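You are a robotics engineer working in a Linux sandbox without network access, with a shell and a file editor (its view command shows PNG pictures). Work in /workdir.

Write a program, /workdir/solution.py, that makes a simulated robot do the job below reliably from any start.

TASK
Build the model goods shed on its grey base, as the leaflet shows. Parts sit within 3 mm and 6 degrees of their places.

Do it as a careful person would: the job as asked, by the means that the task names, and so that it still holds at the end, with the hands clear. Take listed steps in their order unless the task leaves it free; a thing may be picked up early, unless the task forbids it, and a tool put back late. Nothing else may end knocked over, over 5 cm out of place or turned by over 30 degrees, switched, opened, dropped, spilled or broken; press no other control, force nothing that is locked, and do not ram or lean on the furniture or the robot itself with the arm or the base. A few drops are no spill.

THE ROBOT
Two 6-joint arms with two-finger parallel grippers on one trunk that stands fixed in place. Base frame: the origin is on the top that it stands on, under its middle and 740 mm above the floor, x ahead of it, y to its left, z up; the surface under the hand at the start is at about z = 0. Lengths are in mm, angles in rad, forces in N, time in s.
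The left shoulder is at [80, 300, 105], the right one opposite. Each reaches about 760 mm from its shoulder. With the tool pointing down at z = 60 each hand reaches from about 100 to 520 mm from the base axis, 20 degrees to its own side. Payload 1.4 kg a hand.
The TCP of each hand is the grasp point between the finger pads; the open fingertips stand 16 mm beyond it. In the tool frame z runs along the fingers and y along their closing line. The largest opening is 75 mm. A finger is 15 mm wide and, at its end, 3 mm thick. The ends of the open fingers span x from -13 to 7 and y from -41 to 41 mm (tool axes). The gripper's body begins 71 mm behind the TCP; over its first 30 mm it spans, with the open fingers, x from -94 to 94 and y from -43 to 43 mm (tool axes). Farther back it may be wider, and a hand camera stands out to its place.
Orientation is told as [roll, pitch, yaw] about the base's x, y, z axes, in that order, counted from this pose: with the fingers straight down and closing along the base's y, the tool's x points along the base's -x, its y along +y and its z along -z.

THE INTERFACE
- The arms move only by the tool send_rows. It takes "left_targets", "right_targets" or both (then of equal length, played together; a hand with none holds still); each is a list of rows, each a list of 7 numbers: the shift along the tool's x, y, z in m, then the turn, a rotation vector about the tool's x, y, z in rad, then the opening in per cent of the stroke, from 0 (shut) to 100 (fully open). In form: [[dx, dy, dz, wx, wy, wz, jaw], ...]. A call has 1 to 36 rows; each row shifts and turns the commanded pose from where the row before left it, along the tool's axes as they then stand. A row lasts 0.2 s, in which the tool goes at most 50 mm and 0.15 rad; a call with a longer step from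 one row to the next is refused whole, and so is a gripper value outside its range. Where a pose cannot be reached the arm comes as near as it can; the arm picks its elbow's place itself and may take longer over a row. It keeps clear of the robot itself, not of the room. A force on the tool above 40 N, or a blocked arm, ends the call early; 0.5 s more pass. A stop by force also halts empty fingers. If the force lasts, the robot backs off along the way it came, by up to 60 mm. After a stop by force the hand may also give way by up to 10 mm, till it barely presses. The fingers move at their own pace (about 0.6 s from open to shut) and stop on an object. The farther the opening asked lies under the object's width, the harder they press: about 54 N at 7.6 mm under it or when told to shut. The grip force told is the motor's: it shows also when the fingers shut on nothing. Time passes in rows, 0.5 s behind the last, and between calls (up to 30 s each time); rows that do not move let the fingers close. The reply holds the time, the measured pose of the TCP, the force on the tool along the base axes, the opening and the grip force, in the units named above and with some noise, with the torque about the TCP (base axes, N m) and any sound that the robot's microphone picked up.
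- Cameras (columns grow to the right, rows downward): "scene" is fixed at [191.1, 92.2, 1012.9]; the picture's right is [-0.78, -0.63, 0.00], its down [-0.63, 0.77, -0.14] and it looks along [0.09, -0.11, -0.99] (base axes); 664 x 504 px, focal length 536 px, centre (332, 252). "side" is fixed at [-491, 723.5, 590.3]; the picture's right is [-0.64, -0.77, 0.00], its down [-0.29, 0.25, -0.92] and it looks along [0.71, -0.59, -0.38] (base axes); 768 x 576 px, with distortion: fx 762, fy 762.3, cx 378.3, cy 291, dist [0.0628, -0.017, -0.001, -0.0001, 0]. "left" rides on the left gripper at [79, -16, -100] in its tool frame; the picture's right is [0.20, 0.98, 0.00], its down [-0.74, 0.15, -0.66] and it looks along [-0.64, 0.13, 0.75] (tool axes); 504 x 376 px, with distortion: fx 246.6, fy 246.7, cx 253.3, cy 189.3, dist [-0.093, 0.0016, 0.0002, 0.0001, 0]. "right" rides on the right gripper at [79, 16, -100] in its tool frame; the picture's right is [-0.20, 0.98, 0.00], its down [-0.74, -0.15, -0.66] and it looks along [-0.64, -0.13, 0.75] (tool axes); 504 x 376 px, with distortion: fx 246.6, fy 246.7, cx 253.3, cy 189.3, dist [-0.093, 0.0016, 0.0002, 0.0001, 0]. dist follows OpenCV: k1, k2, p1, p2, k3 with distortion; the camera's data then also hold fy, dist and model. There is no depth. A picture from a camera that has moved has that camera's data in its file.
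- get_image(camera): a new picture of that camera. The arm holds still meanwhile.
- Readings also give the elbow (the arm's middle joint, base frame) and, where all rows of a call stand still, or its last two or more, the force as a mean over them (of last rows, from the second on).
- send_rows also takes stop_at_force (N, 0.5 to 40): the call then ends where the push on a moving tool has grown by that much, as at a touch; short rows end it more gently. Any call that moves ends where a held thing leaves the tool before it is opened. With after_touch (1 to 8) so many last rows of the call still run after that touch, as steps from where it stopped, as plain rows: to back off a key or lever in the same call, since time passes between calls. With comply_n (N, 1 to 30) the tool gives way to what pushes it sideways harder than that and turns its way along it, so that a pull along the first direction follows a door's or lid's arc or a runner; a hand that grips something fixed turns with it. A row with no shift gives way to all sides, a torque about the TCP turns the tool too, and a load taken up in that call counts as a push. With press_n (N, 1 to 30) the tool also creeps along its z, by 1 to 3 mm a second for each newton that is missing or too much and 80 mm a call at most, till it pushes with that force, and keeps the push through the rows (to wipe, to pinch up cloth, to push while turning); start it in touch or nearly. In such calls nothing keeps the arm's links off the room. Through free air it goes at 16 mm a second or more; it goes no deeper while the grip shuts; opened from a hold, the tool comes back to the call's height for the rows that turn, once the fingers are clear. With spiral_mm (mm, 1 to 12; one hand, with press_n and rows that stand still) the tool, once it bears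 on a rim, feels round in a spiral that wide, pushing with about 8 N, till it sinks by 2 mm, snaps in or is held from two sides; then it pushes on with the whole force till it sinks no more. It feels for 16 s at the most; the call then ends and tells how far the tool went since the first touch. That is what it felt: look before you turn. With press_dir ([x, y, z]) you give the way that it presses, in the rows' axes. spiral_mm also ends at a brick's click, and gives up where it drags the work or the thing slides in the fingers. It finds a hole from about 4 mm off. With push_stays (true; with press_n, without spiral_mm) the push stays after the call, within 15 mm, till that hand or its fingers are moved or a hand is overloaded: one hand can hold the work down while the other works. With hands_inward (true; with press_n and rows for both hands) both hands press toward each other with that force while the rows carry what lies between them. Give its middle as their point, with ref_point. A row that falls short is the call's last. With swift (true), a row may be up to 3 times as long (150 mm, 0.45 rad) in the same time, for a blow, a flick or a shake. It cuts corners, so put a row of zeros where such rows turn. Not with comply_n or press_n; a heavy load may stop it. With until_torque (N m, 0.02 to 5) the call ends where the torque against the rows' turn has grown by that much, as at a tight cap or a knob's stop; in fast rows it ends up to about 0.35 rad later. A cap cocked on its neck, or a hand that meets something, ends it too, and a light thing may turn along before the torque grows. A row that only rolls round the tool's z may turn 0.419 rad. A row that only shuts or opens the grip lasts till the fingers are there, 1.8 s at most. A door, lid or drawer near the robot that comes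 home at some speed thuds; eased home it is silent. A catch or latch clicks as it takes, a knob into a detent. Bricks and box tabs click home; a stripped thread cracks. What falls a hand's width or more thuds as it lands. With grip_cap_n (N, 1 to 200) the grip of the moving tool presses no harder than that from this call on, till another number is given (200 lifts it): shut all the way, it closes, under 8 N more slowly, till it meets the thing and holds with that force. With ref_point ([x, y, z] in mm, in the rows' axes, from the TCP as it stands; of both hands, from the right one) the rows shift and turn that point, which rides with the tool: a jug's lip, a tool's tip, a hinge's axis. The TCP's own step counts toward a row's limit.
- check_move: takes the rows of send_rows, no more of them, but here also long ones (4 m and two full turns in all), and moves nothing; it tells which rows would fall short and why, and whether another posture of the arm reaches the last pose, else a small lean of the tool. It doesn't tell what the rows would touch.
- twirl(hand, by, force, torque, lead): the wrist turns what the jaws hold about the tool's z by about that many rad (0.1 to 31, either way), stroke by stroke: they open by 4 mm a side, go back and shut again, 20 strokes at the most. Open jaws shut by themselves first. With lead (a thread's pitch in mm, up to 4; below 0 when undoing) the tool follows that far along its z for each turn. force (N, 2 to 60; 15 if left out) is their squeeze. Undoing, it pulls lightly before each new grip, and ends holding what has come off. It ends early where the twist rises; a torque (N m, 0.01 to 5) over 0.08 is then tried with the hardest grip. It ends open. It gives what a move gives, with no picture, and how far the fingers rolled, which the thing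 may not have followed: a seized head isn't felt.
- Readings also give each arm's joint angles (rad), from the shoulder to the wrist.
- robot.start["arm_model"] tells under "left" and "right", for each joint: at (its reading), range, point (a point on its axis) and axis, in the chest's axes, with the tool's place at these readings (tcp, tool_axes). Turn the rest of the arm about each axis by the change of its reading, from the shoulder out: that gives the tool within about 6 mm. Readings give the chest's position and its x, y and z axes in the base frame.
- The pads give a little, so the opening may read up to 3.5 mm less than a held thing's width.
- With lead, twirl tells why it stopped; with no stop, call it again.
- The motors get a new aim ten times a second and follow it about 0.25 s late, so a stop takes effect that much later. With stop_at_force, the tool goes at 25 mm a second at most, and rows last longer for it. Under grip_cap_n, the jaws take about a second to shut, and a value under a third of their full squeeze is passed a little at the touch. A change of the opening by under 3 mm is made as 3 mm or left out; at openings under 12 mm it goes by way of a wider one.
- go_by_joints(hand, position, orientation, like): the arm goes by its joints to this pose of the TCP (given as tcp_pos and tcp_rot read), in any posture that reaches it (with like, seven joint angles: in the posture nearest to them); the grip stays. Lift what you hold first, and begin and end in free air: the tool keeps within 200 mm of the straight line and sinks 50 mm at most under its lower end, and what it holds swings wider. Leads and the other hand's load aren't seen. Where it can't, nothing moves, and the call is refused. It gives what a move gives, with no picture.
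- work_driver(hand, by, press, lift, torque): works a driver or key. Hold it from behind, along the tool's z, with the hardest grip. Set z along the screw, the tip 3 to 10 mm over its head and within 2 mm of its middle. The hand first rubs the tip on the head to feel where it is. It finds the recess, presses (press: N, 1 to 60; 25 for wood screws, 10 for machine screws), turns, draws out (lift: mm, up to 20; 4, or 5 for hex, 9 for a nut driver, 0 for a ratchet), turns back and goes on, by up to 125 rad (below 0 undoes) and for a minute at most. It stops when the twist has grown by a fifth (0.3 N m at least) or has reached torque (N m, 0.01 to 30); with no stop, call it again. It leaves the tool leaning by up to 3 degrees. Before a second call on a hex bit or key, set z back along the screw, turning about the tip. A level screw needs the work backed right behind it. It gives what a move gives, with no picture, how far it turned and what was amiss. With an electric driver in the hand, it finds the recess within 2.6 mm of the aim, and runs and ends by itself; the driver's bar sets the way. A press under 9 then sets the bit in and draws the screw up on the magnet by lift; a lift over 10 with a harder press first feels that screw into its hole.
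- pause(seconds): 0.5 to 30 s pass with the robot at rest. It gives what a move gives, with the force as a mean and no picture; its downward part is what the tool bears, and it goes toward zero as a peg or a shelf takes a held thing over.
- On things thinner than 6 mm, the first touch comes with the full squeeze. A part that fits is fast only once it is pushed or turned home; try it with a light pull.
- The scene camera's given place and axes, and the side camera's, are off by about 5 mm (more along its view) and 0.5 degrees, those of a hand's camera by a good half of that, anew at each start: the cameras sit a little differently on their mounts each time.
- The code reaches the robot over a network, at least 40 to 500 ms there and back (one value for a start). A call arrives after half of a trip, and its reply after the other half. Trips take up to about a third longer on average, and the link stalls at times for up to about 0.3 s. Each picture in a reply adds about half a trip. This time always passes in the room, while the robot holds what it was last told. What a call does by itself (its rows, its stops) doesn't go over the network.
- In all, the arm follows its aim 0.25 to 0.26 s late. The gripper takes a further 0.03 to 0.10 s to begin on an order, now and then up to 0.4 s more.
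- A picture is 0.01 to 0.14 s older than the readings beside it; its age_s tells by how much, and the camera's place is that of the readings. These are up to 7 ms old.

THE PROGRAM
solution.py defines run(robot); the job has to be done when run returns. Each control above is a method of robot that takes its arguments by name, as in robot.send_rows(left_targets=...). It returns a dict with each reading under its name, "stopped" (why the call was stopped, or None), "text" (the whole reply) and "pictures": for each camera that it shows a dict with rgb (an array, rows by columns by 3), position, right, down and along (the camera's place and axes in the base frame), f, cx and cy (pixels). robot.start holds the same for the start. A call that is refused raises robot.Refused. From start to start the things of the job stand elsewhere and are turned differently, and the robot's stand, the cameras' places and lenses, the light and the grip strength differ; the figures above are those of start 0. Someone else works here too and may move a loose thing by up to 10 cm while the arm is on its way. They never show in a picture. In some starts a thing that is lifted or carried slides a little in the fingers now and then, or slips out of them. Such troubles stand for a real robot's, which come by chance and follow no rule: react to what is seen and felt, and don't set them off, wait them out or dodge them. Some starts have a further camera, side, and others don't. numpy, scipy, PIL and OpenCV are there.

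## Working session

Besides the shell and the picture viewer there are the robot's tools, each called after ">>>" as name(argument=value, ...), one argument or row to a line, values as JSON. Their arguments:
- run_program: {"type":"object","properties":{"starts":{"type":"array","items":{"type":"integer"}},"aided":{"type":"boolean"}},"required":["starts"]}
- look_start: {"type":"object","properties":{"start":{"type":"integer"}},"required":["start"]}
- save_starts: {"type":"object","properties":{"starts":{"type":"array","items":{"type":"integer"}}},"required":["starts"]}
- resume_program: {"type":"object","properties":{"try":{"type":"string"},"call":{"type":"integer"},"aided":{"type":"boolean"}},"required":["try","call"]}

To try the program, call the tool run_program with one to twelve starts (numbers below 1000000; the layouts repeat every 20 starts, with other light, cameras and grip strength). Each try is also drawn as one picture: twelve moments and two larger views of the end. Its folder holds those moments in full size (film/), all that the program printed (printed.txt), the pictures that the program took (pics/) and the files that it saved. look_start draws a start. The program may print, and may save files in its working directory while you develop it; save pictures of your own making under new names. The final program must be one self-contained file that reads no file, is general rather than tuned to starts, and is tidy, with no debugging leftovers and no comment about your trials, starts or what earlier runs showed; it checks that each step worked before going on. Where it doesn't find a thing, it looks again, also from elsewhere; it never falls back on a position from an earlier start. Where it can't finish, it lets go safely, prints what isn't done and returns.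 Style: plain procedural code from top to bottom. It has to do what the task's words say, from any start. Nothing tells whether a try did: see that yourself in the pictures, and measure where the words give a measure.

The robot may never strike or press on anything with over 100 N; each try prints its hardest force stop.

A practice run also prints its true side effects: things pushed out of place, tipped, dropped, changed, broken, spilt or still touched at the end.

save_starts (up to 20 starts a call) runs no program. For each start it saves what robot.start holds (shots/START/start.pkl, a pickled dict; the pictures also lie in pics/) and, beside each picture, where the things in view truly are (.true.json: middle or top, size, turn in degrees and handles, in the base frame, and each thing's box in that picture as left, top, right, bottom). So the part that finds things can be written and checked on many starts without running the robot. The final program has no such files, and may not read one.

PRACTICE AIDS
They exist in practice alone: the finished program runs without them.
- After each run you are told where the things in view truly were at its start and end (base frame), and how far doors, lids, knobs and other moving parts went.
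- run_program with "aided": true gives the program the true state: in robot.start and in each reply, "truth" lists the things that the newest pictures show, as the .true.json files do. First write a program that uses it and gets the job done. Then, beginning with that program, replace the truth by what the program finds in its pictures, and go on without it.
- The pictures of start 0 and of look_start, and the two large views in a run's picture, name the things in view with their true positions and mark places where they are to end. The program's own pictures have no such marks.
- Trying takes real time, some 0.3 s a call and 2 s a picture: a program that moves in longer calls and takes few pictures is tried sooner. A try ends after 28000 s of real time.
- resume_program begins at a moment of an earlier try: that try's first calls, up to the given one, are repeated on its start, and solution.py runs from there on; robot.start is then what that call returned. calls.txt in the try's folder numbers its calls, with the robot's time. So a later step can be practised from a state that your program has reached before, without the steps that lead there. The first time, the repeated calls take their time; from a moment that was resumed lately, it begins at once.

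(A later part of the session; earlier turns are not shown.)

```bash
cd /workdir; cat dev/src/g_plan.py dev/src/h_find.py
```

```text
# ---------------------------------------------------------------- keeping clear

def finger_balls():
    """Balls (x, y, z, radius) that fill the finger on the +y side, with its pad at y = 0."""
    heights, backs, thicknesses = np.array(FINGER_SECTIONS[::-1])[:, [0, 2, 4]].T
    balls = []
    for z in (13.5, 8, 1, -7, -16, -27, -40, -55, -72):
        radius = max(np.interp(z, heights, thicknesses) / 2, 2.0)
        front, back = 7.5 - radius, np.interp(z, heights, backs) + 0.7 * radius
        count = int((front - back) / max(8.0, 1.6 * radius)) + 2
        balls += [(x, radius, z, radius) for x in np.linspace(back, front, count)]
    return np.array(balls)


FINGER_BALLS = finger_balls()
BODY_BALLS = np.array([(x, y, -80, 22) for x in (-72, -44, -14) for y in (-25, 0, 25)]
                      + [(-44, 0, -125, 32), (-44, 0, -166, 34), (0, 0, -135, 14), (40, 0, -122, 16), (80, 0, -108, 22)], float)
LINK_BALLS = [np.array(balls, float) for balls in (
    [(0, 0, z, 42) for z in (90, 150, 210, 264)],
    [(-30, 0, z, 40) for z in (40, 100, 160, 220)],
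    [(0, 0, WRIST, 42), (0, 0, 35, 36), (62, 0, 18, 40)])]
FIXTURES = {}


def hand_balls(hand, openings):
    fingers = np.concatenate([FINGER_BALLS + (0, opening / 2, 0, 0) for opening in openings])
    body = BODY_BALLS.copy()
    body[-2:, 1] = HANDS[hand] * np.array([-8, -16])
    return np.concatenate([fingers, fingers * (1, -1, 1, 1), body])


def moved_hull(planes, T):
    normals = planes[:, :3] @ T[:3, :3].T
    return np.c_[normals, planes[:, 3] - normals @ T[:3, 3]]


def hulls_of(names):
    return [moved_hull(planes, where(name)) for name in names for planes in FRAMES[name]["form"]["hulls"]]


def obstacles(hand, skip=()):
    """The planes of the convex hulls that this arm must keep clear of, apart from these things."""
    fixed = [hull for name, hulls in FIXTURES.items() if name != hand for hull in hulls]
    return fixed + hulls_of([name for name in scenery() if name not in skip])


def gaps(centres, radii, hulls):
    """For each set of balls, the least gap to these hulls."""
    points = centres.reshape(-1, 3).T.astype(np.float32)
    least = np.full(points.shape[1], 1e3, np.float32)
    for planes in hulls:
        planes = planes.astype(np.float32)
        least = np.minimum(least, (planes[:, :3] @ points + planes[:, 3:]).max(0))
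    return (least.reshape(centres.shape[:-1]) - radii).min(-1)


def clearance(hand, q, openings, hulls, load=None):
    """The least gap, at each of these joint angles, between the room and the arm with its load,
    which is given as points in the tool's axes."""
    *arm, tool = [where(hand + " foot") @ T for T in links(q)]
    balls = hand_balls(hand, openings)
    if load is not None:
        balls = np.concatenate([np.c_[load, np.zeros(len(load))], balls])
    centres = np.concatenate([apply(T, some[:, :3]) for T, some in zip([tool @ FRAMES[hand]["T"], *arm], [balls, *LINK_BALLS])], -2)
    radii = np.concatenate([some[:, 3] for some in [balls, *LINK_BALLS]])
    body = slice(len(balls) - len(BODY_BALLS), len(balls))
    upper_arm = centres[..., None, len(balls):len(balls) + 4, :]
    own = (length(centres[..., body, None, :] - upper_arm).min(-1) - radii[body]).min(-1) - 50
    beyond_shoulder = np.arange(len(radii)) != len(balls)
    return np.minimum(own, gaps(centres[..., beyond_shoulder, :], radii[beyond_shoulder], hulls))


def load_of(hand):
    name = ARMS[hand]["held"]
    return apply(where(name, hand), FRAMES[name]["form"]["outline"]) if name else None


def route(hand, goal):
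    """Joint angles to pass on the way to the goal, high enough to clear the room; None if none do."""
    start, hulls, load = ARMS[hand]["q"], obstacles(hand), load_of(hand)
    openings = [max(ARMS[hand]["opening"], ARMS[hand]["jaw"])]
    ends = clearance(hand, np.array([start, goal]), openings, hulls, load)
    raised = [(a, b) for a in (0, 0.12, 0.25, 0.45) for b in (0, 0.12, 0.25, 0.45)]
    vias = np.array([start, goal]) - np.array(raised)[..., None] * (0, 1, 0, 0, 0, 0)
    best = None
    for _ in range(6):
        corners = np.concatenate([np.tile(start, (len(vias), 1, 1)), vias, np.tile(goal, (len(vias), 1, 1))], 1)
        q = np.concatenate([np.linspace(corners[:, k], corners[:, k + 1], count, axis=1) for k, count in enumerate((8, 30, 8))], 1)
        way = np.cumsum(length(np.diff(q, axis=1, prepend=q[:, :1]) * (1, 1, 1, 0.6, 0.6, 0.3)), 1) * 330
        wanted = np.minimum(ends[0] + 0.25 * way, ends[1] + 0.25 * (way[:, -1:] - way)) - 2
        lack = (np.minimum(wanted, 25.0) - clearance(hand, q, openings, hulls, load)).max(1)
        cost = way[:, -1] + 60 * np.maximum(lack, 0) + 1e4 * (room_in_joints(hand, vias).min(1) < -0.03)
        k = cost.argmin()
        if best is None or cost[k] < best[0]:
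            best = cost[k], lack[k], vias[k]
        if best[1] <= 1:
            break
        vias = best[2] + RANDOM.normal(size=(24, 2, 6)) * (0.12, 0.15, 0.2, 0.2, 0.1, 0.2) * RANDOM.uniform(0.2, 1.5, (24, 1, 1))
    return [*best[2], goal] if best[1] < 8 else None


def pass_through(robot, hand, goal):
    """Brings the arm to these joint angles, clear of the room; a move that ends early is planned anew."""
    for _ in range(3):
        path = None if np.isnan(goal).any() else route(hand, goal)
        if path is not None and follow(robot, hand, np.repeat(path, (2, 2, 1), axis=0)):
            return True
    return False


def park(robot, hand):
    """Swings the arm out to its side, where it is out of the way and hides nothing."""
    parked = np.array([2.3 * HANDS[hand], -0.1, 1.4, 1.3, 0.0, 0.0])
    return np.abs(ARMS[hand]["q"] - parked).max() < 0.2 or pass_through(robot, hand, parked)


def travel(robot, hand, goal):
    return all(park(robot, other) for other in HANDS if other != hand) and pass_through(robot, hand, goal)


def enter_fixtures(scene_camera):
    """The table, the arms' columns and the trunk with the pole that leans toward the fixed camera."""
    FIXTURES["table"] = [np.array([[0, 0, 1.0, 0]])]
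    FIXTURES["trunk"] = [drum(52, (0, 110), "lead", sides=10)["planes"],
                         solid([(x + k * scene_camera[0], y + k * scene_camera[1], k * scene_camera[2])
                                for x in (-45, 45) for y in (-45, 45) for k in (0, 0.6)], "lead")["planes"]]
    FIXTURES["columns"] = [moved_hull(part["planes"], at(FOOT[0], FOOT[1] * side)) for side in HANDS.values()
                           for part in (drum(55, (0, 140), "lead", sides=10), block(70, 204, (0, 8), "lead"))]
    for hand in HANDS:
        FIXTURES[hand] = [moved_hull(drum(75, (0, 430), "lead", sides=10)["planes"], at(*foot_of(hand)[:2, 3]))]


# ---------------------------------------------------------------- finding things

WORK_AREA = np.array([(0.0, -760.0), (660.0, 760.0)])
COLOUR_DOUBT = np.array([0.7, 0.28, 0.28], np.float32)


def mismatch(tones, wanted):
    """From 0 to about 2: how unlike these tones are."""
    return 0.5 * np.log1p(np.square((tones - wanted) / COLOUR_DOUBT).sum(-1))


def pixel_grid(low, high, stride):
    """The middles of the squares of stride by stride pixels, from the low square up to the high one."""
    return (np.stack(np.meshgrid(np.arange(low[0], high[0]), np.arange(low[1], high[1])), -1) + 0.5) * stride - 0.5


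def exposed(colours, gain):
    """The tones that usual colours get in a picture with this gain for red, green and blue."""
    return tone(np.minimum((colours + 25.0) * gain - 25, 255)).astype(np.float32)


def colour_gain(rgb, choices):
    """The gain under which most pixels show their colour of one of the choices, and each choice shows."""
    def worth(gain):
        return sum(np.exp(-4 * mismatch(tone(rgb), exposed(colours, gain))).sum() ** 0.5 for colours in choices)

    best = max(np.concatenate([((rgb + 25) / (colours + 25))[::len(rgb) // 40 + 1] for colours in choices]), key=worth)
    for size in (0.06, 0.03):
        best = max([best, *best * np.exp(RANDOM.normal(0, size, (25, 1)) + RANDOM.normal(0, size / 4, (25, 3)))], key=worth)
    return best


def compare(view, names, stride):
    """The picture's tones, how badly these things explain them, how high those stand there, and the colour gain."""
    C, size = where(view["camera"]), view["size"] // stride
    directions = rays(view, pixel_grid((0, 0), size, stride).reshape(-1, 2))
    depth, _, colours, _ = cast(C, directions, names)
    points = apply(C, directions * depth[:, None])
    rgb = cv2.resize(view["rgb"][:size[1] * stride, :size[0] * stride], size, interpolation=cv2.INTER_AREA)
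    inside = np.flatnonzero(((points[:, :2] > WORK_AREA[0]) & (points[:, :2] < WORK_AREA[1])).all(1))
    some = RANDOM.choice(inside, 3000) if len(inside) else np.arange(len(points))
    choices = [colours[some]] if "mat" in names else [colours[some], np.array(PAINTS["mat"][0])]
    gain = colour_gain(rgb.reshape(-1, 3)[some], choices)
    tones = tone(rgb)
    return (tones, mismatch(tones, exposed(colours, gain).reshape(tones.shape)), points[:, 2].reshape(tones.shape[:2])), gain


def slide(view, name, compared, gain, stride, reach):
    """Slides the likeness of a thing over the picture by up to so many squares.

    Returns how much better, up to 1, it explains the picture at its best, and the shift on the table to there.
    """
    C, names = where(view["camera"]), family(name)
    outline = np.concatenate([apply(where(other), FRAMES[other]["form"]["outline"]) for other in names])
    pixels = project(view, apply(inverse(C), outline)) / stride
    low, high = pixels.min(0).astype(int) - 5, pixels.max(0).astype(int) + 7
    grid = pixel_grid(low, high, stride)
    _, owner, colour, _ = cast(C, rays(view, grid.reshape(-1, 2)), names)
    inside = (owner >= 0).reshape(grid.shape[:2]).astype(np.float32)
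    rim = cv2.dilate(inside, np.ones((11, 11))) - cv2.dilate(inside, np.ones((5, 5)))
    rows, columns = [np.arange(low[k] - reach, high[k] + reach) for k in (1, 0)]
    tones, miss, height = [image[np.ix_(rows.clip(0, len(image) - 1), columns.clip(0, image.shape[1] - 1))] for image in compared]
    shown = (height < outline[:, 2].max()) * np.outer(rows == rows.clip(0, len(compared[1]) - 1), columns == columns.clip(0, compared[1].shape[1] - 1))
    score = -(name != "leaflet") * 0.7 * cv2.matchTemplate(miss * shown, rim, cv2.TM_CCORR) / rim.sum()
    _, firsts, shade = np.unique(colour @ (1, 512, 512 ** 2) * (owner >= 0), return_index=True, return_inverse=True)
    for k in range(1, len(firsts)):
        better = (miss - mismatch(tones, exposed(colour[firsts[k]], gain))) * shown
        score += cv2.matchTemplate(better, (shade == k).reshape(inside.shape).astype(np.float32), cv2.TM_CCORR) / inside.sum()
    _, best, _, spot = cv2.minMaxLoc(score)
    middle = outline.mean(0)
    way = C[:3, :3] @ rays(view, project(view, apply(inverse(C), [middle]))[0] + (np.array(spot) - reach) * stride)
    return best, C[:3, 3] + way * (middle[2] - C[2, 3]) / way[2] - middle


def candidates(view, name, rests, area):
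    """The poses, with scores and the best first, in which the picture may show a thing: it rests in
    one of the given poses, turned about the vertical by up to the angle given with it, and within this area."""
    frame, C, kept = FRAMES[name], where(view["camera"]), FRAMES[name]["T"]
    size = (frame["form"]["high"] - frame["form"]["low"])[:2]
    pixel = C[2, 3] / view["focal"][0]
    stride, cell = int(np.sqrt(size.prod()) / pixel / 35) + 1, 0.09 * C[2, 3] + 0.1 * size.max()
    others = [other for other in things() if other not in family(name)]
    compared, gain = compare(view, others, stride)
    taken = hulls_of(set(others) - {"mat"}) + FIXTURES["trunk"] + FIXTURES["columns"]
    cells = np.stack(np.meshgrid(*[np.linspace(a, b, int((b - a) / cell) * 2 + 3)[1::2] for a, b in area.T], 0), -1).reshape(-1, 3)
    seen = apply(inverse(C), cells)
    cells = cells[(seen[:, 2] > 0.5 * length(seen)) & (np.abs(project(view, seen) / view["size"] - 0.5) < 0.56).all(1)]

    def attempt(T, reach):
        frame["T"] = T
        score, shift = slide(view, name, compared, gain, stride, int(reach / pixel / stride) + 1)
        T = at(*shift) @ T
        free = score > 0 and (T[:2, 3] > area[0]).all() and (T[:2, 3] < area[1]).all() and gaps(apply(T, [frame["form"]["outline"].mean(0)]), 0, taken) > 0
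        return score if free else -1.0, T

    found, step = [], 30 * DEG * min(1.0, (size.min() / size.max()) ** 0.5 * 1.2)
    for middle, (rest, span) in itertools.product(cells, rests):
        yaws = np.linspace(-span, span, int(2 * span / step) + 2)[:-1] + span / (int(2 * span / step) + 1)
        found += [max((attempt(at(*middle, yaw) @ rest, 0.75 * cell) for yaw in yaws), key=first)]
    found = sorted(found, key=first, reverse=True)[:4]
    for turned in (0.33 * step, 0.11 * step):
        found = [max((attempt(pose(rotation((0, 0, k * turned)) @ T[:3, :3], T[:3, 3]), 0.15 * cell) for k in (-1, 0, 1)), key=first)
                 for _, T in found]
    frame["T"] = kept
    return sorted(found, key=first, reverse=True)


def first(pair):
    return pair[0]
```

```bash
cd /workdir; cat dev/src/h_look.py dev/src/i_grasp.py
```

```text
# ---------------------------------------------------------------- looking

# How far each loose thing must be turned each way to show all its looks, in degrees.
YAW_SPANS = {"base": 180, "roof": 180, "beam": 90, "chimney": 45, "barrel": 0, "vent": 90, "pot": 0,
             "post rack": 90, "wall rack": 180, "mat": 5, "leaflet": 10}
TWINS = {"base": 180, "roof": 180, "vent": 90}  # turned by this, they look much the same from afar
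ROUGHLY = spread(6, 6, 0.3, 0.05, 0.05, 4)
CREEP, SLID = spread(0.15, 0.02, 0.3, 0.05, 0.2, 0.05), spread(3, 0, 5, 0, 5, 0)
REFUTED = []


def picture(robot, camera):
    return make_view(camera + " camera", robot.get_image(camera=camera)["pictures"][camera])


def share_of(shown, names):
    """The share of the edges of these things that a fit has found; 0 if hardly any are in view."""
    counts, shares = np.array([shown.get(name, (0, 0)) for name in names], float).reshape(-1, 2).T
    return counts @ shares / counts.sum() if counts.sum() >= 20 else 0.0


def confirm(view, names):
    """Fits these things to the picture and keeps the fit if their edges show. Things that
    spoil it are left out and count as unsure from then on. Returns the things that show."""
    before = remember()
    shown = fit(view, names) if names else {}
    missed = [name for name, (count, share) in shown.items() if count >= 40 and share < 0.2]
    rest = [name for name in names if name not in missed]
    if missed and share_of(shown, rest) > 0.4:
        recall(before)
        shown = fit(view, rest)
    if share_of(shown, rest) <= 0.4:
        recall(before)
        return []
    for name in missed:
        FRAMES[name]["sure"] = False
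    return [name for name in rest if share_of(shown, [name]) > 0.4]


def spot(view, name, poses, cov):
    """Seeks a thing, with all that is on it, round these poses and their twins. Returns the share of it that shows."""
    before, results = remember(), [(0.0, None)]
    for T, twin in itertools.product(poses, {0, TWINS.get(name, 0)}):
        FRAMES[name]["T"] = T @ turn("z", twin * DEG)
        loosen(name, cov)
        fit(view, family(name))
        results.append((share_of(fit(view, family(name)), family(name)), remember()))
        recall(before)
    share, best = max(results, key=first)
    if share > 0.45:
        recall(best)
        for other in family(name):
            FRAMES[other]["sure"] = True
    return share


def check_grip(view, hand):
    """Fits the held part where it has been in the fingers or, if that shows clearly more of it, where it has slid to."""
    held, grip, before = ARMS[hand]["held"], hand + " grip", remember()
    loosen(grip, CREEP)
    results = [(0.4, remember()), (share_of(fit(view, [held]), [held]), remember())]
    recall(before)
    FRAMES[grip]["T"] = FRAMES[grip]["T"] @ at(*where(grip)[2, :3] * -5)
    loosen(grip, SLID)
    fit(view, [held])
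    results.append((share_of(fit(view, [held]), [held]) - 0.1, remember()))
    say("  NOTE slid" if results[2][0] > max(results[1][0], 0.4) else "  grip shares", results[1][0], results[2][0] + 0.1, six(offset(before[1][grip]["T"], FRAMES[grip]["T"])))
    recall(max(results, key=first)[1])


def look(robot, hand, name):
    """Takes a picture and corrects the map by it. True if it shows this thing, or none is asked for."""
    view, held = picture(robot, hand), ARMS[hand]["held"]
    if held:
        check_grip(view, hand)
    shown = confirm(view, [other for other in scenery() if FRAMES[other]["sure"]])
    if not name or FRAMES[name]["sure"] and set(shown) & set(family(name)):
        return True
    FRAMES[name]["sure"] = False
    if FRAMES[name]["parent"] or held:
        return spot(view, name, [FRAMES[name]["T"]], 0.05 * ROUGHLY) > 0.45
    before, T = remember(), FRAMES[name]["T"]
    if spot(view, name, [T], ROUGHLY) < 0.75:
        recall(before)
        near = candidates(view, name, [(np.eye(4), YAW_SPANS[name] * DEG)], T[:2, 3] + [(-110, -110), (110, 110)])
        spot(view, name, [T] + [other for score, other in near[:2] if score > 0], ROUGHLY)
    return FRAMES[name]["sure"]


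def viewpoint(points, hands, skip=()):
    """A hand and joint angles from which its camera has these points in good view, or None."""
    middle, size = points.mean(0), length(np.ptp(points, axis=0))
    count, best = 600, []
    for hand in hands:
        tilt, aside = RANDOM.normal(-5, 15, count) * DEG, RANDOM.normal(0, 8, count) * DEG
        farther = 1 + 0.8 * RANDOM.random(count) ** 2
        T = turn("z", RANDOM.uniform(-np.pi, np.pi, count)) @ turn("x", aside) @ turn("y", tilt) @ DOWN
        sight = unit(RANDOM.normal((0, -0.33, 1), (0.12, 0.06, 0), (count, 3))) * ((150 + 0.35 * size) * farther)[:, None]
        T[:, :3, 3] = middle - apply(T @ FRAMES[hand + " camera"]["T"], sight[:, None])[:, 0]
        q = joints_at(hand, T)
        usable = np.flatnonzero(room_in_joints(hand, q) > 0.05)
        if not len(usable):
            continue
        margin = 15 + 2 * min(doubt(hand)[2], 12)
        usable = usable[clearance(hand, q[usable], [STROKE], obstacles(hand), load_of(hand)) > margin]
        cost = 3 * farther + np.abs(tilt) + np.abs(aside) + 0.15 * length(np.nan_to_num(q) - ARMS[hand]["q"])
        for k in usable[np.argsort(cost[usable])[:10]]:
            C = T[k] @ FRAMES[hand + " camera"]["T"]
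            seen = apply(inverse(C), points)
            depth = cast(C, seen / seen[:, 2:], [name for name in scenery() if name not in skip])[0]
            best.append((cost[k] + 4 * np.mean(depth < seen[:, 2] - 2), hand, q[k]))
    return min(best, key=first)[1:] if best else None


def inspect(robot, name, hands=HANDS):
    """Looks at a thing from near by, and if need be from elsewhere. True if it is where it is mapped."""
    for _ in range(2):
        points = apply(where(name), FRAMES[name]["form"]["outline"])
        chosen = viewpoint(points, hands, family(name))
        if chosen:
            ARMS[chosen[0]]["jaw"] = STROKE
            if travel(robot, *chosen) and look(robot, chosen[0], name):
                return True
    return False


def seek(views, name, area):
    """Maps a thing where these pictures show it best, leaving out places that have proved empty."""
    put(name, np.eye(4), ROUGHLY, None, FORMS[kind_of(name)])
    found = [pair for view in views for pair in candidates(view, name, [(np.eye(4), YAW_SPANS[name] * DEG)], area)]
    found = [(score, T) for score, T in found
             if score > 0 and all(other != name or length(T[:2, 3] - place) > 25 for other, place in REFUTED)]
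    FRAMES[name].update(T=max(found, key=first)[1] if found else np.eye(4), absent=not found)
    return bool(found)


def round_the_mat():
    return np.clip(where("mat")[:2, 3] + [(-500, -400), (300, 400)], *WORK_AREA)


def overview(robot):
    for hand in HANDS:
        park(robot, hand)
    return [picture(robot, "scene")]


def sweep(robot):
    """Pictures that the hands take of the whole work area from above, each with its camera's pose."""
    views, (low, high) = [], round_the_mat()
    for x, y in itertools.product(np.linspace(low[0], high[0], 5)[1::2], np.linspace(low[1], high[1], 7)[1::2]):
        chosen = viewpoint(np.array([(x + a, y + b, 0) for a in (-140, 140) for b in (-140, 140)]), HANDS)
        if chosen and travel(robot, *chosen):
            view = picture(robot, chosen[0])
            confirm(view, [name for name in scenery() if FRAMES[name]["sure"]])
            put(f"lookout {len(views)}", where(view["camera"]), np.zeros((6, 6)))
            views.append({**view, "camera": f"lookout {len(views)}"})
    return views


def locate(robot, name):
    """Makes sure where a loose thing is, seeking it anew if it is not where it is mapped."""
    views = []
    for looking in (overview, None, sweep, None, None, overview):
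        if not FRAMES[name]["absent"]:
            if inspect(robot, name):
                return True
            REFUTED.append((name, where(name)[:2, 3]))
            FRAMES[name]["absent"] = True
        views = looking(robot) if looking else views
        seek(views, name, round_the_mat())
    return not FRAMES[name]["absent"] and inspect(robot, name)


def enter_kit():
    """The mat with the two racks on it, and the parts that stand in those."""
    put("mat", np.eye(4), ROUGHLY, None, FORMS["mat"])
    for rack, place in (("post rack", at(-98, -225)), ("wall rack", at(-53, 225))):
        put(rack, place, spread(2, 2, 0.3, 0.05, 0.05, 0.7), "mat", FORMS[rack])
    for name, (rack, place) in RACKED.items():
        put(name, place, spread(0.4, 0.4, 0.1, 0.3, 0.2, 0.6), rack, FORMS[kind_of(name)])


def beside_the_mat():
    """Hulls for other people's work on either side of the mat: low things, tall things and leaflets."""
    parts = [(360, block(340, 800, (0, 35), "lead")), (405, block(340, 800, (0, 110), "lead")),
             (450, plate([(155, 0), (310, 270), (410, 0)], 800, "lead"))]
    return [moved_hull(part["planes"], where("mat") @ at(y=side * (gap + 400))) for gap, part in parts for side in (-1, 1)]


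def survey(robot):
    """Maps the work area from the fixed camera; returns whether the kit is there."""
    pictures = robot.start["pictures"]
    enter_arms(robot.start)
    enter_fixtures(pictures["scene"]["position"])
    put("scene camera", camera_pose(pictures["scene"]), np.zeros((6, 6)))
    FIXTURES["unknown"] = [box((150, 900), (-900, 900), (0, 100), "lead")["planes"]]
    for hand in HANDS:
        confirm(make_view(hand + " camera", pictures[hand]), [f"{hand} finger {side}" for side in FINGERS])
        set_aim(robot, hand)
    views = overview(robot)
    enter_kit()
    if not seek(views, "mat", WORK_AREA + [(200, 300), (-200, -300)]):
        return False
    seek(views, "leaflet", where("mat")[:2, 3] + [(60, -150), (220, 150)])
    FIXTURES["unknown"] = beside_the_mat()
    for name in ("base", "roof", "beam", "chimney", "barrel", "vent", "pot"):
        seek(views, name, round_the_mat())
    return True


# ---------------------------------------------------------------- choosing a grasp

# In how many ways each kind of part looks the same when it is turned about its upright axis.
WAYS = {"post": 4, "chimney": 4, "barrel": 18, "pot": 18, "roof": 1}
# Where the pads may press each kind of part: the point, the turn of their closing line from the
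# part's y axis in degrees, the part's width there, and how far beyond the TCP that point may lie.
WALL_HOLDS = [((x, 0, z), 0, 5.5, (0, 6)) for x in (-7, 0, 7) for z in (44, 53)] + [((0, 0, 45), 90, 58.8, (12,))]
GABLE_HOLDS = [((x, 0, z), 0, 5.5, (0,)) for x in (-8, 0, 8) for z in (42, 54, 66)] + [((0, 0, 55), 90, 70.8, (12,))]
HOLDS = {
    "post": [((0, 0, 57), 0, 16, (0, 9))],
    "plain": WALL_HOLDS, "window": WALL_HOLDS, "door": WALL_HOLDS, "gable": GABLE_HOLDS, "partition": GABLE_HOLDS,
    "beam": [((x, 0, 7), 0, 10, (9, 11)) for x in (-62, -42, -34, -26, 26, 34, 42, 62)],
    "roof": [((x, 0, 46), across, 12, (9, 11)) for x in (-10, 0, 10) for across in (0, 180)],
    "chimney": [((0, 0, 36), 0, 21.8, (-8, 0, 7))],
    "vent": [((0, 0, 23), 0, 17, (0, 4, 9)), ((0, 0, 23), 90, 24.8, (0, 4, 9))],
    "barrel": [((0, 0, 22), 0, 21.4, (0, 5, 9))],
    "pot": [((0, 0, 19), 0, 13.3, (3, 6, 9))],
}
JAW_ROOM = 15.0  # by how much the fingers open wider than the part


def symmetries(name):
    ways = WAYS.get(kind_of(name), 2)
    return turn("z", np.arange(ways) * 2 * np.pi / ways)


def grasps(hand, name):
    """The poses of the TCP on a part in which the hand touches it with the pads alone,
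    the part's width at each, and how firm each is."""
    found = []
    tilts = turn("y", np.arange(-180, 180, 10) * DEG) @ DOWN
    for point, across, width, depths in HOLDS[kind_of(name)]:
        balls = hand_balls(hand, [width + 2])
        for depth in depths:
            poses = at(*point, across * DEG) @ tilts @ at(z=-depth)
            free = gaps(apply(poses, balls[:, :3]), balls[:, 3], FRAMES[name]["form"]["planes"]) > 0
            found += [(T, width, 1 - depth / 50 - length(point[:2]) / 400) for T in poses[free]]
    return [np.array(column) for column in zip(*found)]


def headroom(name, T, grasp):
    """How far the hand must rise from this grasp to be clear above the part in pose T."""
    top = apply(T, FRAMES[name]["form"]["outline"])[..., 2].max(-1)
    return top + 28 - (T @ grasp)[..., 2, 3]


def ease(hand, name, T, poses, widths, entry=None):
    """How well the hand takes the part from pose T with each grasp or, given the depth of its seat, sets it
    there, for each turn of the part that looks the same: up to 1, and below 0 if it does not."""
    poses = symmetries(name)[:, None] @ poses
    tools = T @ poses
    heights = (np.full(tools.shape[:2], entry + 10) if entry else headroom(name, T, poses))[..., None] * (0, 0.2, 0.5, 1)
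    q = joints_at(hand, at(z=heights, yaw=0 * heights) @ tools[:, :, None])
    room = room_in_joints(hand, q).min(-1)
    worth, hulls = np.full(room.shape, -99.0), obstacles(hand, family(name))
    for width in np.unique(widths):
        some = (room > 0.01) & (tools[..., 2, 2] < -0.4) & (widths == width)
        if some.any():
            gap = clearance(hand, q[some], (width, min(width + JAW_ROOM, STROKE)), hulls).min(1)
            upright = np.exp(-(np.arcsin(-tools[some][:, 2, 0]) - 5 * DEG) ** 2)
            worth[some] = np.where(gap > 0.3, np.sqrt(np.clip(gap / 8, 0, 1) * np.minimum(room[some] / 0.1, 1)) * upright, gap - 1)
    return worth


def spare_places(name):
    """Places (support, pose on it, depth) where a part can be put down for a new grasp: its
    place in a rack, and free spots on the table, where it stands up or lies as it does now."""
    outline, hulls = FRAMES[name]["form"]["outline"], obstacles(None, family(name) + ["mat"])[1:]
    places = [(*RACKED[name], 10)] if name in RACKED else []
    rests = [] if name in RACKED else [np.eye(4)]
    if lean_of(where(name)) > 45 * DEG and not FRAMES[name]["parent"]:
        rests.append(pose(where(name)[:3, :3], (0, 0, -(outline @ where(name)[2, :3]).min())))
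    for rest in rests:
        spots = RANDOM.uniform(*np.clip(round_the_mat(), (150, -900), (500, 900)), (600, 2))
        poses = at(*spots.T, yaw=RANDOM.uniform(-np.pi, np.pi, len(spots))) @ rest
        solid_points = np.concatenate([outline, (outline + outline.mean(0)) / 2])
        places += [(None, T, 8) for T in poses[gaps(apply(poses, solid_points), 0, hulls) > 20][:30]]
    return places


def pose_of(place):
    return where(place[0]) @ place[1] if place[0] else place[1]


def plan_move(name, goal):
    """The best next move of a part toward its goal: the hand, the grasp, the part's width there and the
    place to bring it to, which is a spare one if no grasp serves both for taking it and for the goal."""
    options = {hand: grasps(hand, name) for hand in HANDS}

    def eases(T, entry=None):
        return {hand: ease(hand, name, T, *options[hand][:2], entry) for hand in HANDS}

    def best(start, end, place):
        moves = []
        for hand, (poses, widths, firmness) in options.items():
            low, high = np.sort([start[hand].max(0), end[hand].max(0)], 0)
            worth = np.where(low > 0, (low + 0.2 * high) * firmness, low)
            k = worth.argmax()
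            before, after = symmetries(name)[[start[hand][:, k].argmax(), end[hand][:, k].argmax()]]
            moves.append((worth[k], hand, before @ poses[k], widths[k], (place[0], place[1] @ after @ inverse(before), place[2])))
        return max(moves, key=first)

    here, there = eases(where(name)), eases(pose_of(goal), goal[2])
    moves = [best(here, there, goal)]
    for place in spare_places(name) if moves[0][0] < 0.3 else []:
        worth, *move = best(here, eases(pose_of(place), place[2]), place)
        if worth > 0:
            onward = best(eases(pose_of(place)), there, goal)[0]
            moves.append((max(min(worth, onward) - 0.15, 0) + 0.01 * (worth + max(onward, 0)), *move))
    worth, *move = max(moves, key=first)
    say("STEP", name, move[0], round(worth, 2), "tilt", round(np.arcsin(-(where(name) @ move[1])[2, 0]) / DEG), move[1][:3, 3], move[3][0], move[3][1][:3, 3])
    return move if worth > 0 else None


def spare_place(hand, name):
    """The best place to put down the part that this hand holds."""
    grasp, width = where(hand, name)[None], np.array([ARMS[hand]["width"]])
    worths = [(worth, (place[0], place[1] @ turned, place[2])) for place in spare_places(name)
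              for worth, turned in zip(ease(hand, name, pose_of(place), grasp, width, place[2])[:, 0], symmetries(name))]
    return max(worths, key=first)[1]
```

```bash
cd /workdir; cat dev/src/j_build.py; cat dev/plan.py dev/diag.py dev/main_dev.py dev/dv.py dev/sm.sh dev/build.sh
```

```text
# ---------------------------------------------------------------- taking and setting parts

GRIP_FORCE = 35.0
CLOSING = spread(0.2, 3.0, 0.2, 3.0, 0.2, 3.0)
BUMPED = spread(0.5, 0.5, 0.02, 0.01, 0.01, 0.3)
PRESSED = spread(1.0, 1.0, 1.5, 0.4, 0.4, 0.2)
RELEASED = spread(0.7, 0.7, 1.0, 1.2, 1.2, 1.2)


def holds(hand):
    return ARMS[hand]["opening"] > 0.7 * ARMS[hand]["width"] - 1.5


def rise(robot, hand, height):
    """Lifts the hand straight up by this much, or as far as the joints allow."""
    path = line(hand, where(hand), at(z=height) @ where(hand))
    path = path[np.cumprod(room_in_joints(hand, path) > -0.01).astype(bool)]
    return len(path) > 0 and follow(robot, hand, path, free=False)


def relax(robot, hand):
    """Takes the push off the arm without moving it."""
    arm = ARMS[hand]
    arm["side"] = np.zeros(6)
    send_aims(robot, hand, [arm["read"] + arm["bias"]], 1)


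def approach(robot, hand, name, grasp, height, within):
    """Brings the open hand to this height over its grasp, looking and correcting till it is about that near."""
    for patience in (1.0, 1.0, 1.6, 2.2, 2.8):
        goal = at(z=height) @ where(name) @ grasp
        say("  approach", round(height), six(offset(where(hand), goal)), six(doubt(name, hand)))
        if length(goal[:3, 3] - where(hand)[:3, 3]) < within * patience:
            return True
        go_straight(robot, hand, goal)
        if not look(robot, hand, name):
            break
    return False


def take(robot, hand, name, grasp, width):
    """Picks a part up. True if the fingers have closed on it."""
    arm, grip, lift = ARMS[hand], hand + " grip", headroom(name, where(name), grasp)
    arm.update(jaw=width + JAW_ROOM, width=width)
    if not (travel(robot, hand, joints_at(hand, at(z=lift) @ where(name) @ grasp)) and look(robot, hand, name)
            and approach(robot, hand, name, grasp, lift, 3.5)):
        return False
    near = approach(robot, hand, name, grasp, 0, 1.5)
    if near:
        relax(robot, hand)
        set_jaws(robot, hand, 0, grip_cap_n=GRIP_FORCE)
        send_aims(robot, hand, [], 4)
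    say("  opening", arm["opening"], width)
    if not (near and width - 4 < arm["opening"] < width + 2):
        set_jaws(robot, hand, width + JAW_ROOM)
        rise(robot, hand, lift)
        FRAMES[name]["sure"] = False
        return False
    if FRAMES[name]["parent"]:
        loosen(FRAMES[name]["parent"], BUMPED)
    put(grip, grasp, np.zeros((6, 6)), name)
    hang(grip, hand)
    put(name, inverse(grasp), np.zeros((6, 6)), grip)
    loosen(grip, CLOSING)
    settle(grip, np.eye(4), (30, 0.15, 30, 0.3, 30, 0.4), hand)
    say("  grip", six(offset(np.eye(4), FRAMES[grip]["T"])), six(doubt(grip, hand)))
    arm["held"] = name
    rise(robot, hand, max(30, 100 - where(name)[2, 3]))
    return True


def insert(robot, hand, name, support, seat, entry):
    """Brings the held part down into its seat; where it meets the rim, lifts it and aims anew.
    True if it has gone all the way."""
    def tool_at(height, aside=(0, 0)):
        return at(*aside, height) @ pose_of((support, seat)) @ inverse(where(name, hand))

    def height():
        return where(name)[2, 3] - pose_of((support, seat))[2, 3]

    def watch():
        seen = holds(hand) and look(robot, hand, support)
        say("  seen", seen, six(offset(seat, where(name, support))), six(doubt(name, support)[:3].tolist() + [0] * 3)[:3], "grip", six(offset(np.eye(4), FRAMES[hand + " grip"]["T"])))
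        return seen

    def lower(heights, aside):
        follow(robot, hand, joints_at(hand, np.array([tool_at(z, aside) for z in heights])), free=False)
        say("  lowered, by readings", six(offset(seat, where(name, support))))
        loosen(hand, PRESSED)
        if support:
            loosen(lineage(support)[-1], BUMPED)
        seen = watch()
        loosen(hand, PRESSED)
        return seen

    home = min(entry / 2, 3.5)
    hovers = joints_at(hand, np.array([tool_at(entry + gap) for gap in (30, 20, 10)]))
    if not (holds(hand) and travel(robot, hand, hovers[np.minimum(room_in_joints(hand, hovers), 0.02).argmax()]) and watch()):
        return False
    for attempt in range(12):
        go_straight(robot, hand, tool_at(entry + 5), step=6)
        if not (watch() and lower(np.linspace(entry + 4, max(entry - 9, -4), 6), RANDOM.normal(0, min(0.12 * attempt, 0.7), 2))):
            return False
        if home < height() < entry - 4 and not lower(np.linspace(height(), -4, int(height() / 6) + 2)[1:], (0, 0)):
            return False
        if height() <= home:
            say("TAPS", name, attempt + 1)
            return True
        loosen(hand + " grip", 2 * CREEP)
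        rise(robot, hand, entry + 12 - height())
    return False


def let_go(robot, hand, support):
    """Opens the fingers, leaves the part on this support, lifts the hand off it and looks at it."""
    arm = ARMS[hand]
    name = arm["held"]
    relax(robot, hand)
    hang(name, support)
    loosen(name, RELEASED)
    arm["held"] = None
    set_jaws(robot, hand, arm["width"] + JAW_ROOM)
    rise(robot, hand, headroom(name, where(name), where(hand, name)))
    look(robot, hand, name)


def move_part(robot, name, goal):
    """Makes one move of a part toward its goal. One that does not go in is put down for a new grasp."""
    move = plan_move(name, goal)
    if not (move and take(robot, move[0], name, *move[1:3])):
        return
    hand, place = move[0], move[3]
    if not insert(robot, hand, name, *place) and holds(hand):
        rise(robot, hand, place[2] + 10)
        place = spare_place(hand, name)
        say("NOTE aside", name, place[0], place[1][:3, 3])
        insert(robot, hand, name, *place)
    if holds(hand):
        let_go(robot, hand, place[0])
    else:
        say("NOTE dropped", name, where(name)[:3, 3])
        hang(name, None)
        FRAMES[name]["absent"], ARMS[hand]["held"] = True, None


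# ---------------------------------------------------------------- the job

# The leaflet's steps: each part with what it sits on, its seat there, and how far above the seat it enters.
STEPS = {
    **{f"post {number}": ("base", at(x, y, 4), 14) for number, (x, y) in enumerate(SOCKETS, 1)},
    "partition": ("base", at(-10, 0, DECK, np.pi / 2), 60.5),
    "gable 1": ("base", at(-78, 0, DECK, np.pi / 2), 60.5),
    "gable 2": ("base", at(58, 0, DECK, np.pi / 2), 60.5),
    "plain": ("base", at(-44, 40, DECK), 60.5),
    "window 1": ("base", at(24, 40, DECK), 60.5),
    "door": ("base", at(-44, -40, DECK), 60.5),
    "window 2": ("base", at(24, -40, DECK), 60.5),
    "beam": ("base", at(-10, 0, 98), 12),
    "roof": ("base", at(-10, 0, 75), 12),
    "chimney": ("roof", at(50, 0, 43.2), 9),
    "vent": ("roof", at(-47, 0, 43.2), 9),
    "barrel": ("base", at(85, -36, 14), 4),
    "pot": ("chimney", at(0, 0, 33.3), 8),
}


def nearest_seat(name):
    support, seat, _ = STEPS[name]
    return min(seat @ symmetries(name), key=lambda T: length(offset(T, where(name, support))[3:]))


def seated(name):
    """Whether the part has been seen in its seat."""
    miss = offset(nearest_seat(name), where(name, STEPS[name][0]))
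    return (FRAMES[name]["sure"] and name in things() and length(miss[:2]) < 2.6 and abs(miss[2]) < 3.2
            and length(miss[3:5]) < 4 * DEG and (abs(miss[5]) < 4.5 * DEG or len(symmetries(name)) > 4))


def build_step(robot, name):
    """Sets one part, in several moves if need be. True if it has been seen in its seat."""
    for _ in range(6):
        if not all(FRAMES[thing]["sure"] or locate(robot, thing) for thing in ("base", name)):
            break
        if not seated(name):
            move_part(robot, name, STEPS[name])
        say("  seated?", name, FRAMES[name]["sure"], six(offset(nearest_seat(name), where(name, STEPS[name][0]))), six(doubt(name, STEPS[name][0])))
        if seated(name):
            settle(name, nearest_seat(name), (0.5, 0.5, 0.4, 0.4, 0.4, 1.5 if len(symmetries(name)) < 5 else 30), STEPS[name][0])
            return True
    return False
from dv import *
import dv
SC={**pickle.load(open('sca.pkl','rb')),**pickle.load(open('scb.pkl','rb'))}
def world(s):
    FRAMES.clear();COV[:]=0;FIXTURES.clear();enter_arms(start(s));enter_fixtures(start(s)['pictures']['scene']['position']);enter_kit()
    W=SC[s][0];FRAMES['mat']['T']=W['mat'];middle=W['mat'][:2,3]
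    FIXTURES["unknown"]=beside_the_mat()
    for n in ('leaflet','base','roof','beam','chimney','barrel','vent','pot'): put(n,W[n],np.zeros((6,6)),None,FORMS[n])
if __name__=='__main__':
  dv.say=lambda *a:None
  for s in map(int,sys.argv[1:]) if sys.argv[1:] else range(20):
    world(s);out=[];t=time.time()
    for name,goal in STEPS.items():
        o=''
        for k in range(4):
            m=plan_move(name,goal)
            if not m: o+='*';break
            h,g,wd,pl=m;o+=f"{h[0]}{round(np.arcsin(-(where(name)@g)[2,0])/DEG):3d}"
            put(name,pl[1],np.zeros((6,6)),pl[0])
            if pl[0]==goal[0]: break
            o+='>'
        put(name,goal[1],np.zeros((6,6)),goal[0]);out.append(o)
    print('%2d'%s,' '.join(out),round(time.time()-t))
  print('  ',' '.join(f'{s[:4]:4}' for s in STEPS))
from plan import *
def named(hand,skip):
    d={n:h for n,h in FIXTURES.items() if n!=hand};d.update({n:hulls_of([n]) for n in scenery() if n not in skip});return d
def why(hand,T,heights,opening,skip):
    q=joints_at(hand,at(z=np.array(heights),yaw=np.zeros(len(heights)))@T);room=room_in_joints(hand,q)
    if room.min()<=0.01:
        k=room.argmin();return f'joint{np.nan_to_num(np.minimum(q[k]-LOWEST,HIGHEST-q[k]),nan=-9).argmin()+1}@{heights[k]:.0f} {room.min():.2f}'
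    g={n:clearance(hand,q,opening,h).min() for n,h in named(hand,skip).items()};g['own']=clearance(hand,q,opening,[]).min()-0.01;n=min(g,key=g.get);return f'{n} {g[n]:.1f}'
for s in range(20):
    world(s)
    for name,support,seat,ways,entry in STEPS:
        seats=seat@turn('z',np.arange(ways)*2*np.pi/ways)
        w,h,g,wd,n=choose_grasp(name,where(support)@seats,entry)
        if w<0.0:
            poses,widths=grasps(kind_of(name));o=[]
            for hand in HANDS:
                hulls=obstacles(hand,family(name));tk=ease(hand,where(name)@poses,(0,22,45),widths+TAKING_ROOM,hulls)
                gv=np.max([ease(hand,where(support)@t@poses,(0,entry/2,entry+10),widths+GIVING_ROOM,hulls) for t in seats],0);o.append(f'{hand[0]} take {(tk>0).sum()} give {(gv>0).sum()}')
            print(s,name,f'{w:.1f}',h[0],round(np.arcsin(-g[2,0])/DEG),'|',why(h,where(name)@g,(0,22,45),wd+TAKING_ROOM,family(name)),'|',why(h,where(support)@seats[n]@g,(0,entry/2,entry+10),wd+GIVING_ROOM,family(name)),'|',*o)
        put(name,seats[n],np.zeros((6,6)),support)
import sys; sys.path.insert(0,'/workdir/dev')
from dv import *
RESUME=('/workdir/runs/015_start107/ck_8.pkl',8)
def run(robot):
  try:
    k0=0
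    if RESUME: restore(RESUME[0]);k0=RESUME[1]
    else:
      survey(robot)
      for name in ("post rack","wall rack","base","roof","beam","chimney","barrel","vent","pot"): locate(robot,name)
      report(layout_here())
    for k,step in list(enumerate(STEPS))[k0:]:
        checkpoint(robot,k)
        if not build_step(robot,*step): break
  finally: dump()
"""dev harness: the core plus logging, aided map, overlays"""
import glob,pickle,json,sys,time,os
sys.path.insert(0,'/workdir/dev')
for _f in sorted(glob.glob('/workdir/dev/src/[a-z]_*.py')): exec(compile(open(_f).read(),_f,'exec'))
from camu import sheet,start
np.set_printoptions(precision=2,suppress=True,linewidth=200)
KIND={'goods shed base':'base','grooved timber post':'post','door panel':'door','window panel':'window','plain brick panel':'plain','plastered partition':'partition','brick gable':'gable','ridge beam':'beam','slate roof':'roof'}
def truth_of(s): return json.load(open(f'/workdir/shots/{s%20}/pics/000_scene.true.json'))['things']
def aided_map(truth,leaf=((470,257),(507,-143))):
    x,y=truth[1]['centre'][0]+25,truth[1]['centre'][1]-48
    put('mat',at(x+98,y+225),spread(3,3,.1,.01,.01,.1),form=FORMS['mat'])
    put('post rack',at(x,y),spread(.5,.5,.1,.02,.02,.2),form=FORMS['post rack']);put('wall rack',at(x+45,y+450),spread(2,2,.1,.02,.02,.2),form=FORMS['wall rack'])
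    n={}
    for t in truth:
        k=KIND[t['name']];n[k]=n.get(k,0)+1;name=f'{k} {n[k]}' if k in('post','window','gable') else k
        put(name,at(*t['centre'][:2],t['foot_top_z'][0],t['yaw']*DEG),spread(.7,.7,.1,.05,.05,.6) if k in('base','roof','beam') else spread(.6,.6,.1,.2,.2,.6),form=FORMS[k])
    A,B=np.array(leaf,float);u=unit(B-A);m=np.array([-u[1],u[0]])
    FIXTURES['leaflet']=[solid([(*(p+m*d),z) for p in(A-5*u,B+5*u) for d,z in((0,0),(150,262),(250,0))],'lead')['planes']]
LOG=[];_picture=picture;_fit=fit;T0=time.time()
def picture(robot,hand):
    v=_picture(robot,hand);LOG.append(dict(view={**v,'rgb':v['rgb'].astype(np.uint8),'slopes':{}},hand=hand,arms={h:dict(a) for h,a in ARMS.items()},before=small(remember()),fits=[]));v['n']=len(LOG)-1;return v
def small(m): return m[0].astype(np.float32)[:6*len(m[1]),:6*len(m[1])].copy(),{n:{k:v for k,v in f.items() if k not in('form','gain')} for n,f in m[1].items()}
def fit(view,names):
    t=time.time();r=_fit(view,names)
    if 'n' in view: LOG[view['n']]['fits'].append((names,r,small(remember())[1]))
    say('  fit',view.get('n'),{k:(int(c),round(float(s),2)) for k,(c,s) in r.items() if c},f'{time.time()-t:.1f}s');return r
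OUT=[]
def say(*a):
    OUT.append(' '.join(str(x) for x in a))
    if os.path.basename(os.getcwd())=='dev': print(OUT[-1])
    else: open('say.txt','a').write(f'[{time.time()-T0:.0f}] '+OUT[-1]+'\n')
def dump(): pickle.dump(LOG,open('log.pkl','wb'))
def rundir(n,s=''): return sorted(glob.glob(f'/workdir/runs/{n:03d}_*{s}'))[0]
def runlog(n,s=''): return pickle.load(open(rundir(n,s)+'/log.pkl','rb'))
def form_of(n): return FINGERS[int(n.split()[-1])] if 'finger' in n else FORMS.get(kind_of(n))
def load(l,k=None):
    """sets the map to before a logged picture (k None) or after its k-th fit"""
    cov,fr=l['before'];fr=fr if k is None or not l['fits'] else l['fits'][k][2]
    FRAMES.clear();COV[:]=0;COV[:len(cov),:len(cov)]=cov;ARMS.clear();ARMS.update({h:dict(a) for h,a in l['arms'].items()})
    for n,f in fr.items(): FRAMES[n]={**f,'form':form_of(n),'gain':np.eye(len(COV))[f['rows']]}
    for h in HANDS: place_arm(h)
    return {**l['view'],'rgb':l['view']['rgb'].astype(np.float32),'slopes':{}}
def overlay(view,names,s=2,crop=None,gam=0.7):
    im=(255*(view['rgb']/255)**gam).astype(np.uint8);im=cv2.resize(im,None,fx=s,fy=s,interpolation=cv2.INTER_CUBIC)
    e=expected_edges(view,names) if names else {'index':[]}
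    if len(e['index']):
        px,_=edge_pixels(view,e);m,w=measure(view,e,px,2.5)
        for p,a,b in zip(px,m,w): cv2.circle(im,tuple(int(round(v*16)) for v in (p+.5)*s-.5),14,(0,255,0) if abs(a)<1 and b>.3 else (255,255,0) if b>.3 else (255,0,255),-1,cv2.LINE_AA,4)
    return im if crop is None else im[int(crop[2]*s):int(crop[3]*s),int(crop[0]*s):int(crop[1]*s)]
def show(n,idx,s=1.5,cols=3,crop=(52,452,0,260),names=None,k=-1,st='',out='a'):
    L=runlog(n,st) if isinstance(n,int) else n;ims=[]
    for i in idx:
        v=load(L[i],k);ims.append(overlay(v,[x for x in things() if 'finger' not in x or L[i]['hand'] in x] if names is None else names,s,crop))
    sheet(ims,cols,f'/workdir/v/{out}.png',1,list(idx))
def rect(view,T,ax,ra,rb,off,s=8,gam=0.6,grid=10):
    """view of the plane of thing pose T (camera axes) spanned by axes ax=(a,b); b is up"""
    a=np.arange(ra[0],ra[1],1/s);b=np.arange(rb[1],rb[0],-1/s);A,B=np.meshgrid(a,b);P=np.full((A.size,3),float(off));P[:,ax[0]]=A.ravel();P[:,ax[1]]=B.ravel()
    m=project(view,apply(T,P)).astype(np.float32).reshape(*A.shape,2)
    im=(255*(np.clip(cv2.remap(view['rgb'],m[...,0],m[...,1],cv2.INTER_CUBIC),0,255)/255.)**gam).astype(np.uint8)
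    for x in range(-200,201,grid):
        for y in range(-200,201,grid): cv2.circle(im,(int((x-ra[0])*s),int((rb[1]-y)*s)),2 if x==0 or y==0 else 1,(0,255,255),-1)
    return im
def six(x): return np.r_[x[:3],x[3:]/DEG].round(2)
def begin(robot,layout):
    enter_arms(robot.start);enter_fixtures(robot.start['pictures']['scene']['position']);aided_map(truth_of(layout))
    for h in HANDS:
        confirm(make_view(h+' camera',robot.start['pictures'][h]),[f'{h} finger -1',f'{h} finger 1'],0.3);set_aim(robot,h)
        say(h,'mount',six(offset(ARMS[h]['mount'],FRAMES[h+' camera']['T'])))
def report(layout):
    tr={KIND[t['name']]:t for t in truth_of(layout)};P=np.array(truth_of(layout)[1]['centre'][:2])+(25,-48)
    d=where('post rack')[:2,3]-P
    say('rack off',d.round(1),round(yaw_of(where('post rack'))/DEG,1),'wall',(where('wall rack','post rack')[:2,3]).round(1),'mat',where('mat','post rack')[:2,3].round(1),'leaflet',(where('leaflet')[:2,3]-where('mat')[:2,3]).round())
    W=at(*P)@inverse(where('post rack'))
    for n in('base','roof','beam'):
        T=W@where(n);say(' ',n,FRAMES[n]['sure'],(T[:2,3]-tr[n]['centre'][:2]).round(1),round(T[2,3],1),round((yaw_of(T)/DEG-tr[n]['yaw']+180)%360-180,1))
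    say(' ',*[f"{n} {FRAMES[n]['sure']} {(W@where(n))[:3,3].round()} {yaw_of(where(n))/DEG:.0f}" for n in('chimney','barrel','vent','pot')])
def layout_here(): return int(os.getcwd().split('start')[-1])%20
def wrap(name,show=lambda r:r):
    f=globals()[name]
    def g(*a,**k):
        t=time.time();r=f(*a,**k);say(name,*[x for x in a if isinstance(x,str)],'->',show(r),f'{time.time()-t:.1f}s');return r
    globals()[name]=g
wrap('seek');wrap('spot');wrap('inspect');wrap('locate');wrap('pass_through');wrap('route',lambda r:r is not None);wrap('viewpoint',lambda r:r and r[0])
def checkpoint(robot,tag):
    """state for resume_program: the number of the last call is in calls.txt at this clock"""
    r=robot.pause(seconds=0.5);say('CHECKPOINT',tag,'clock',r['clock'])
    pickle.dump((remember()[0],{n:{k:v for k,v in f.items() if k not in('form',)} for n,f in FRAMES.items()},ARMS,FIXTURES,r['clock']),open(f'ck_{tag}.pkl','wb'))
def restore(path):
    cov,fr,arms,fx,_=pickle.load(open(path,'rb'));FRAMES.clear();COV[:]=cov;ARMS.clear();ARMS.update(arms);FIXTURES.clear();FIXTURES.update(fx)
    for n,f in fr.items(): FRAMES[n]={**f,'form':form_of(n)}
wrap('take');wrap('insert');wrap('build_step');wrap('plan_move',lambda r:r is not None)
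#!/bin/bash
for d in /workdir/runs/$1*; do echo "== $d"; grep -e STEP -e TAPS -e 'seated?' -e 'False' -e 'rack off' -e 'True \[' -e 'NOTE' $d/say.txt | cut -c1-150; tail -3 $d/printed.txt 2>/dev/null; done
#!/bin/bash
cat /workdir/dev/src/[a-z]_*.py > /workdir/dev/core.py
```

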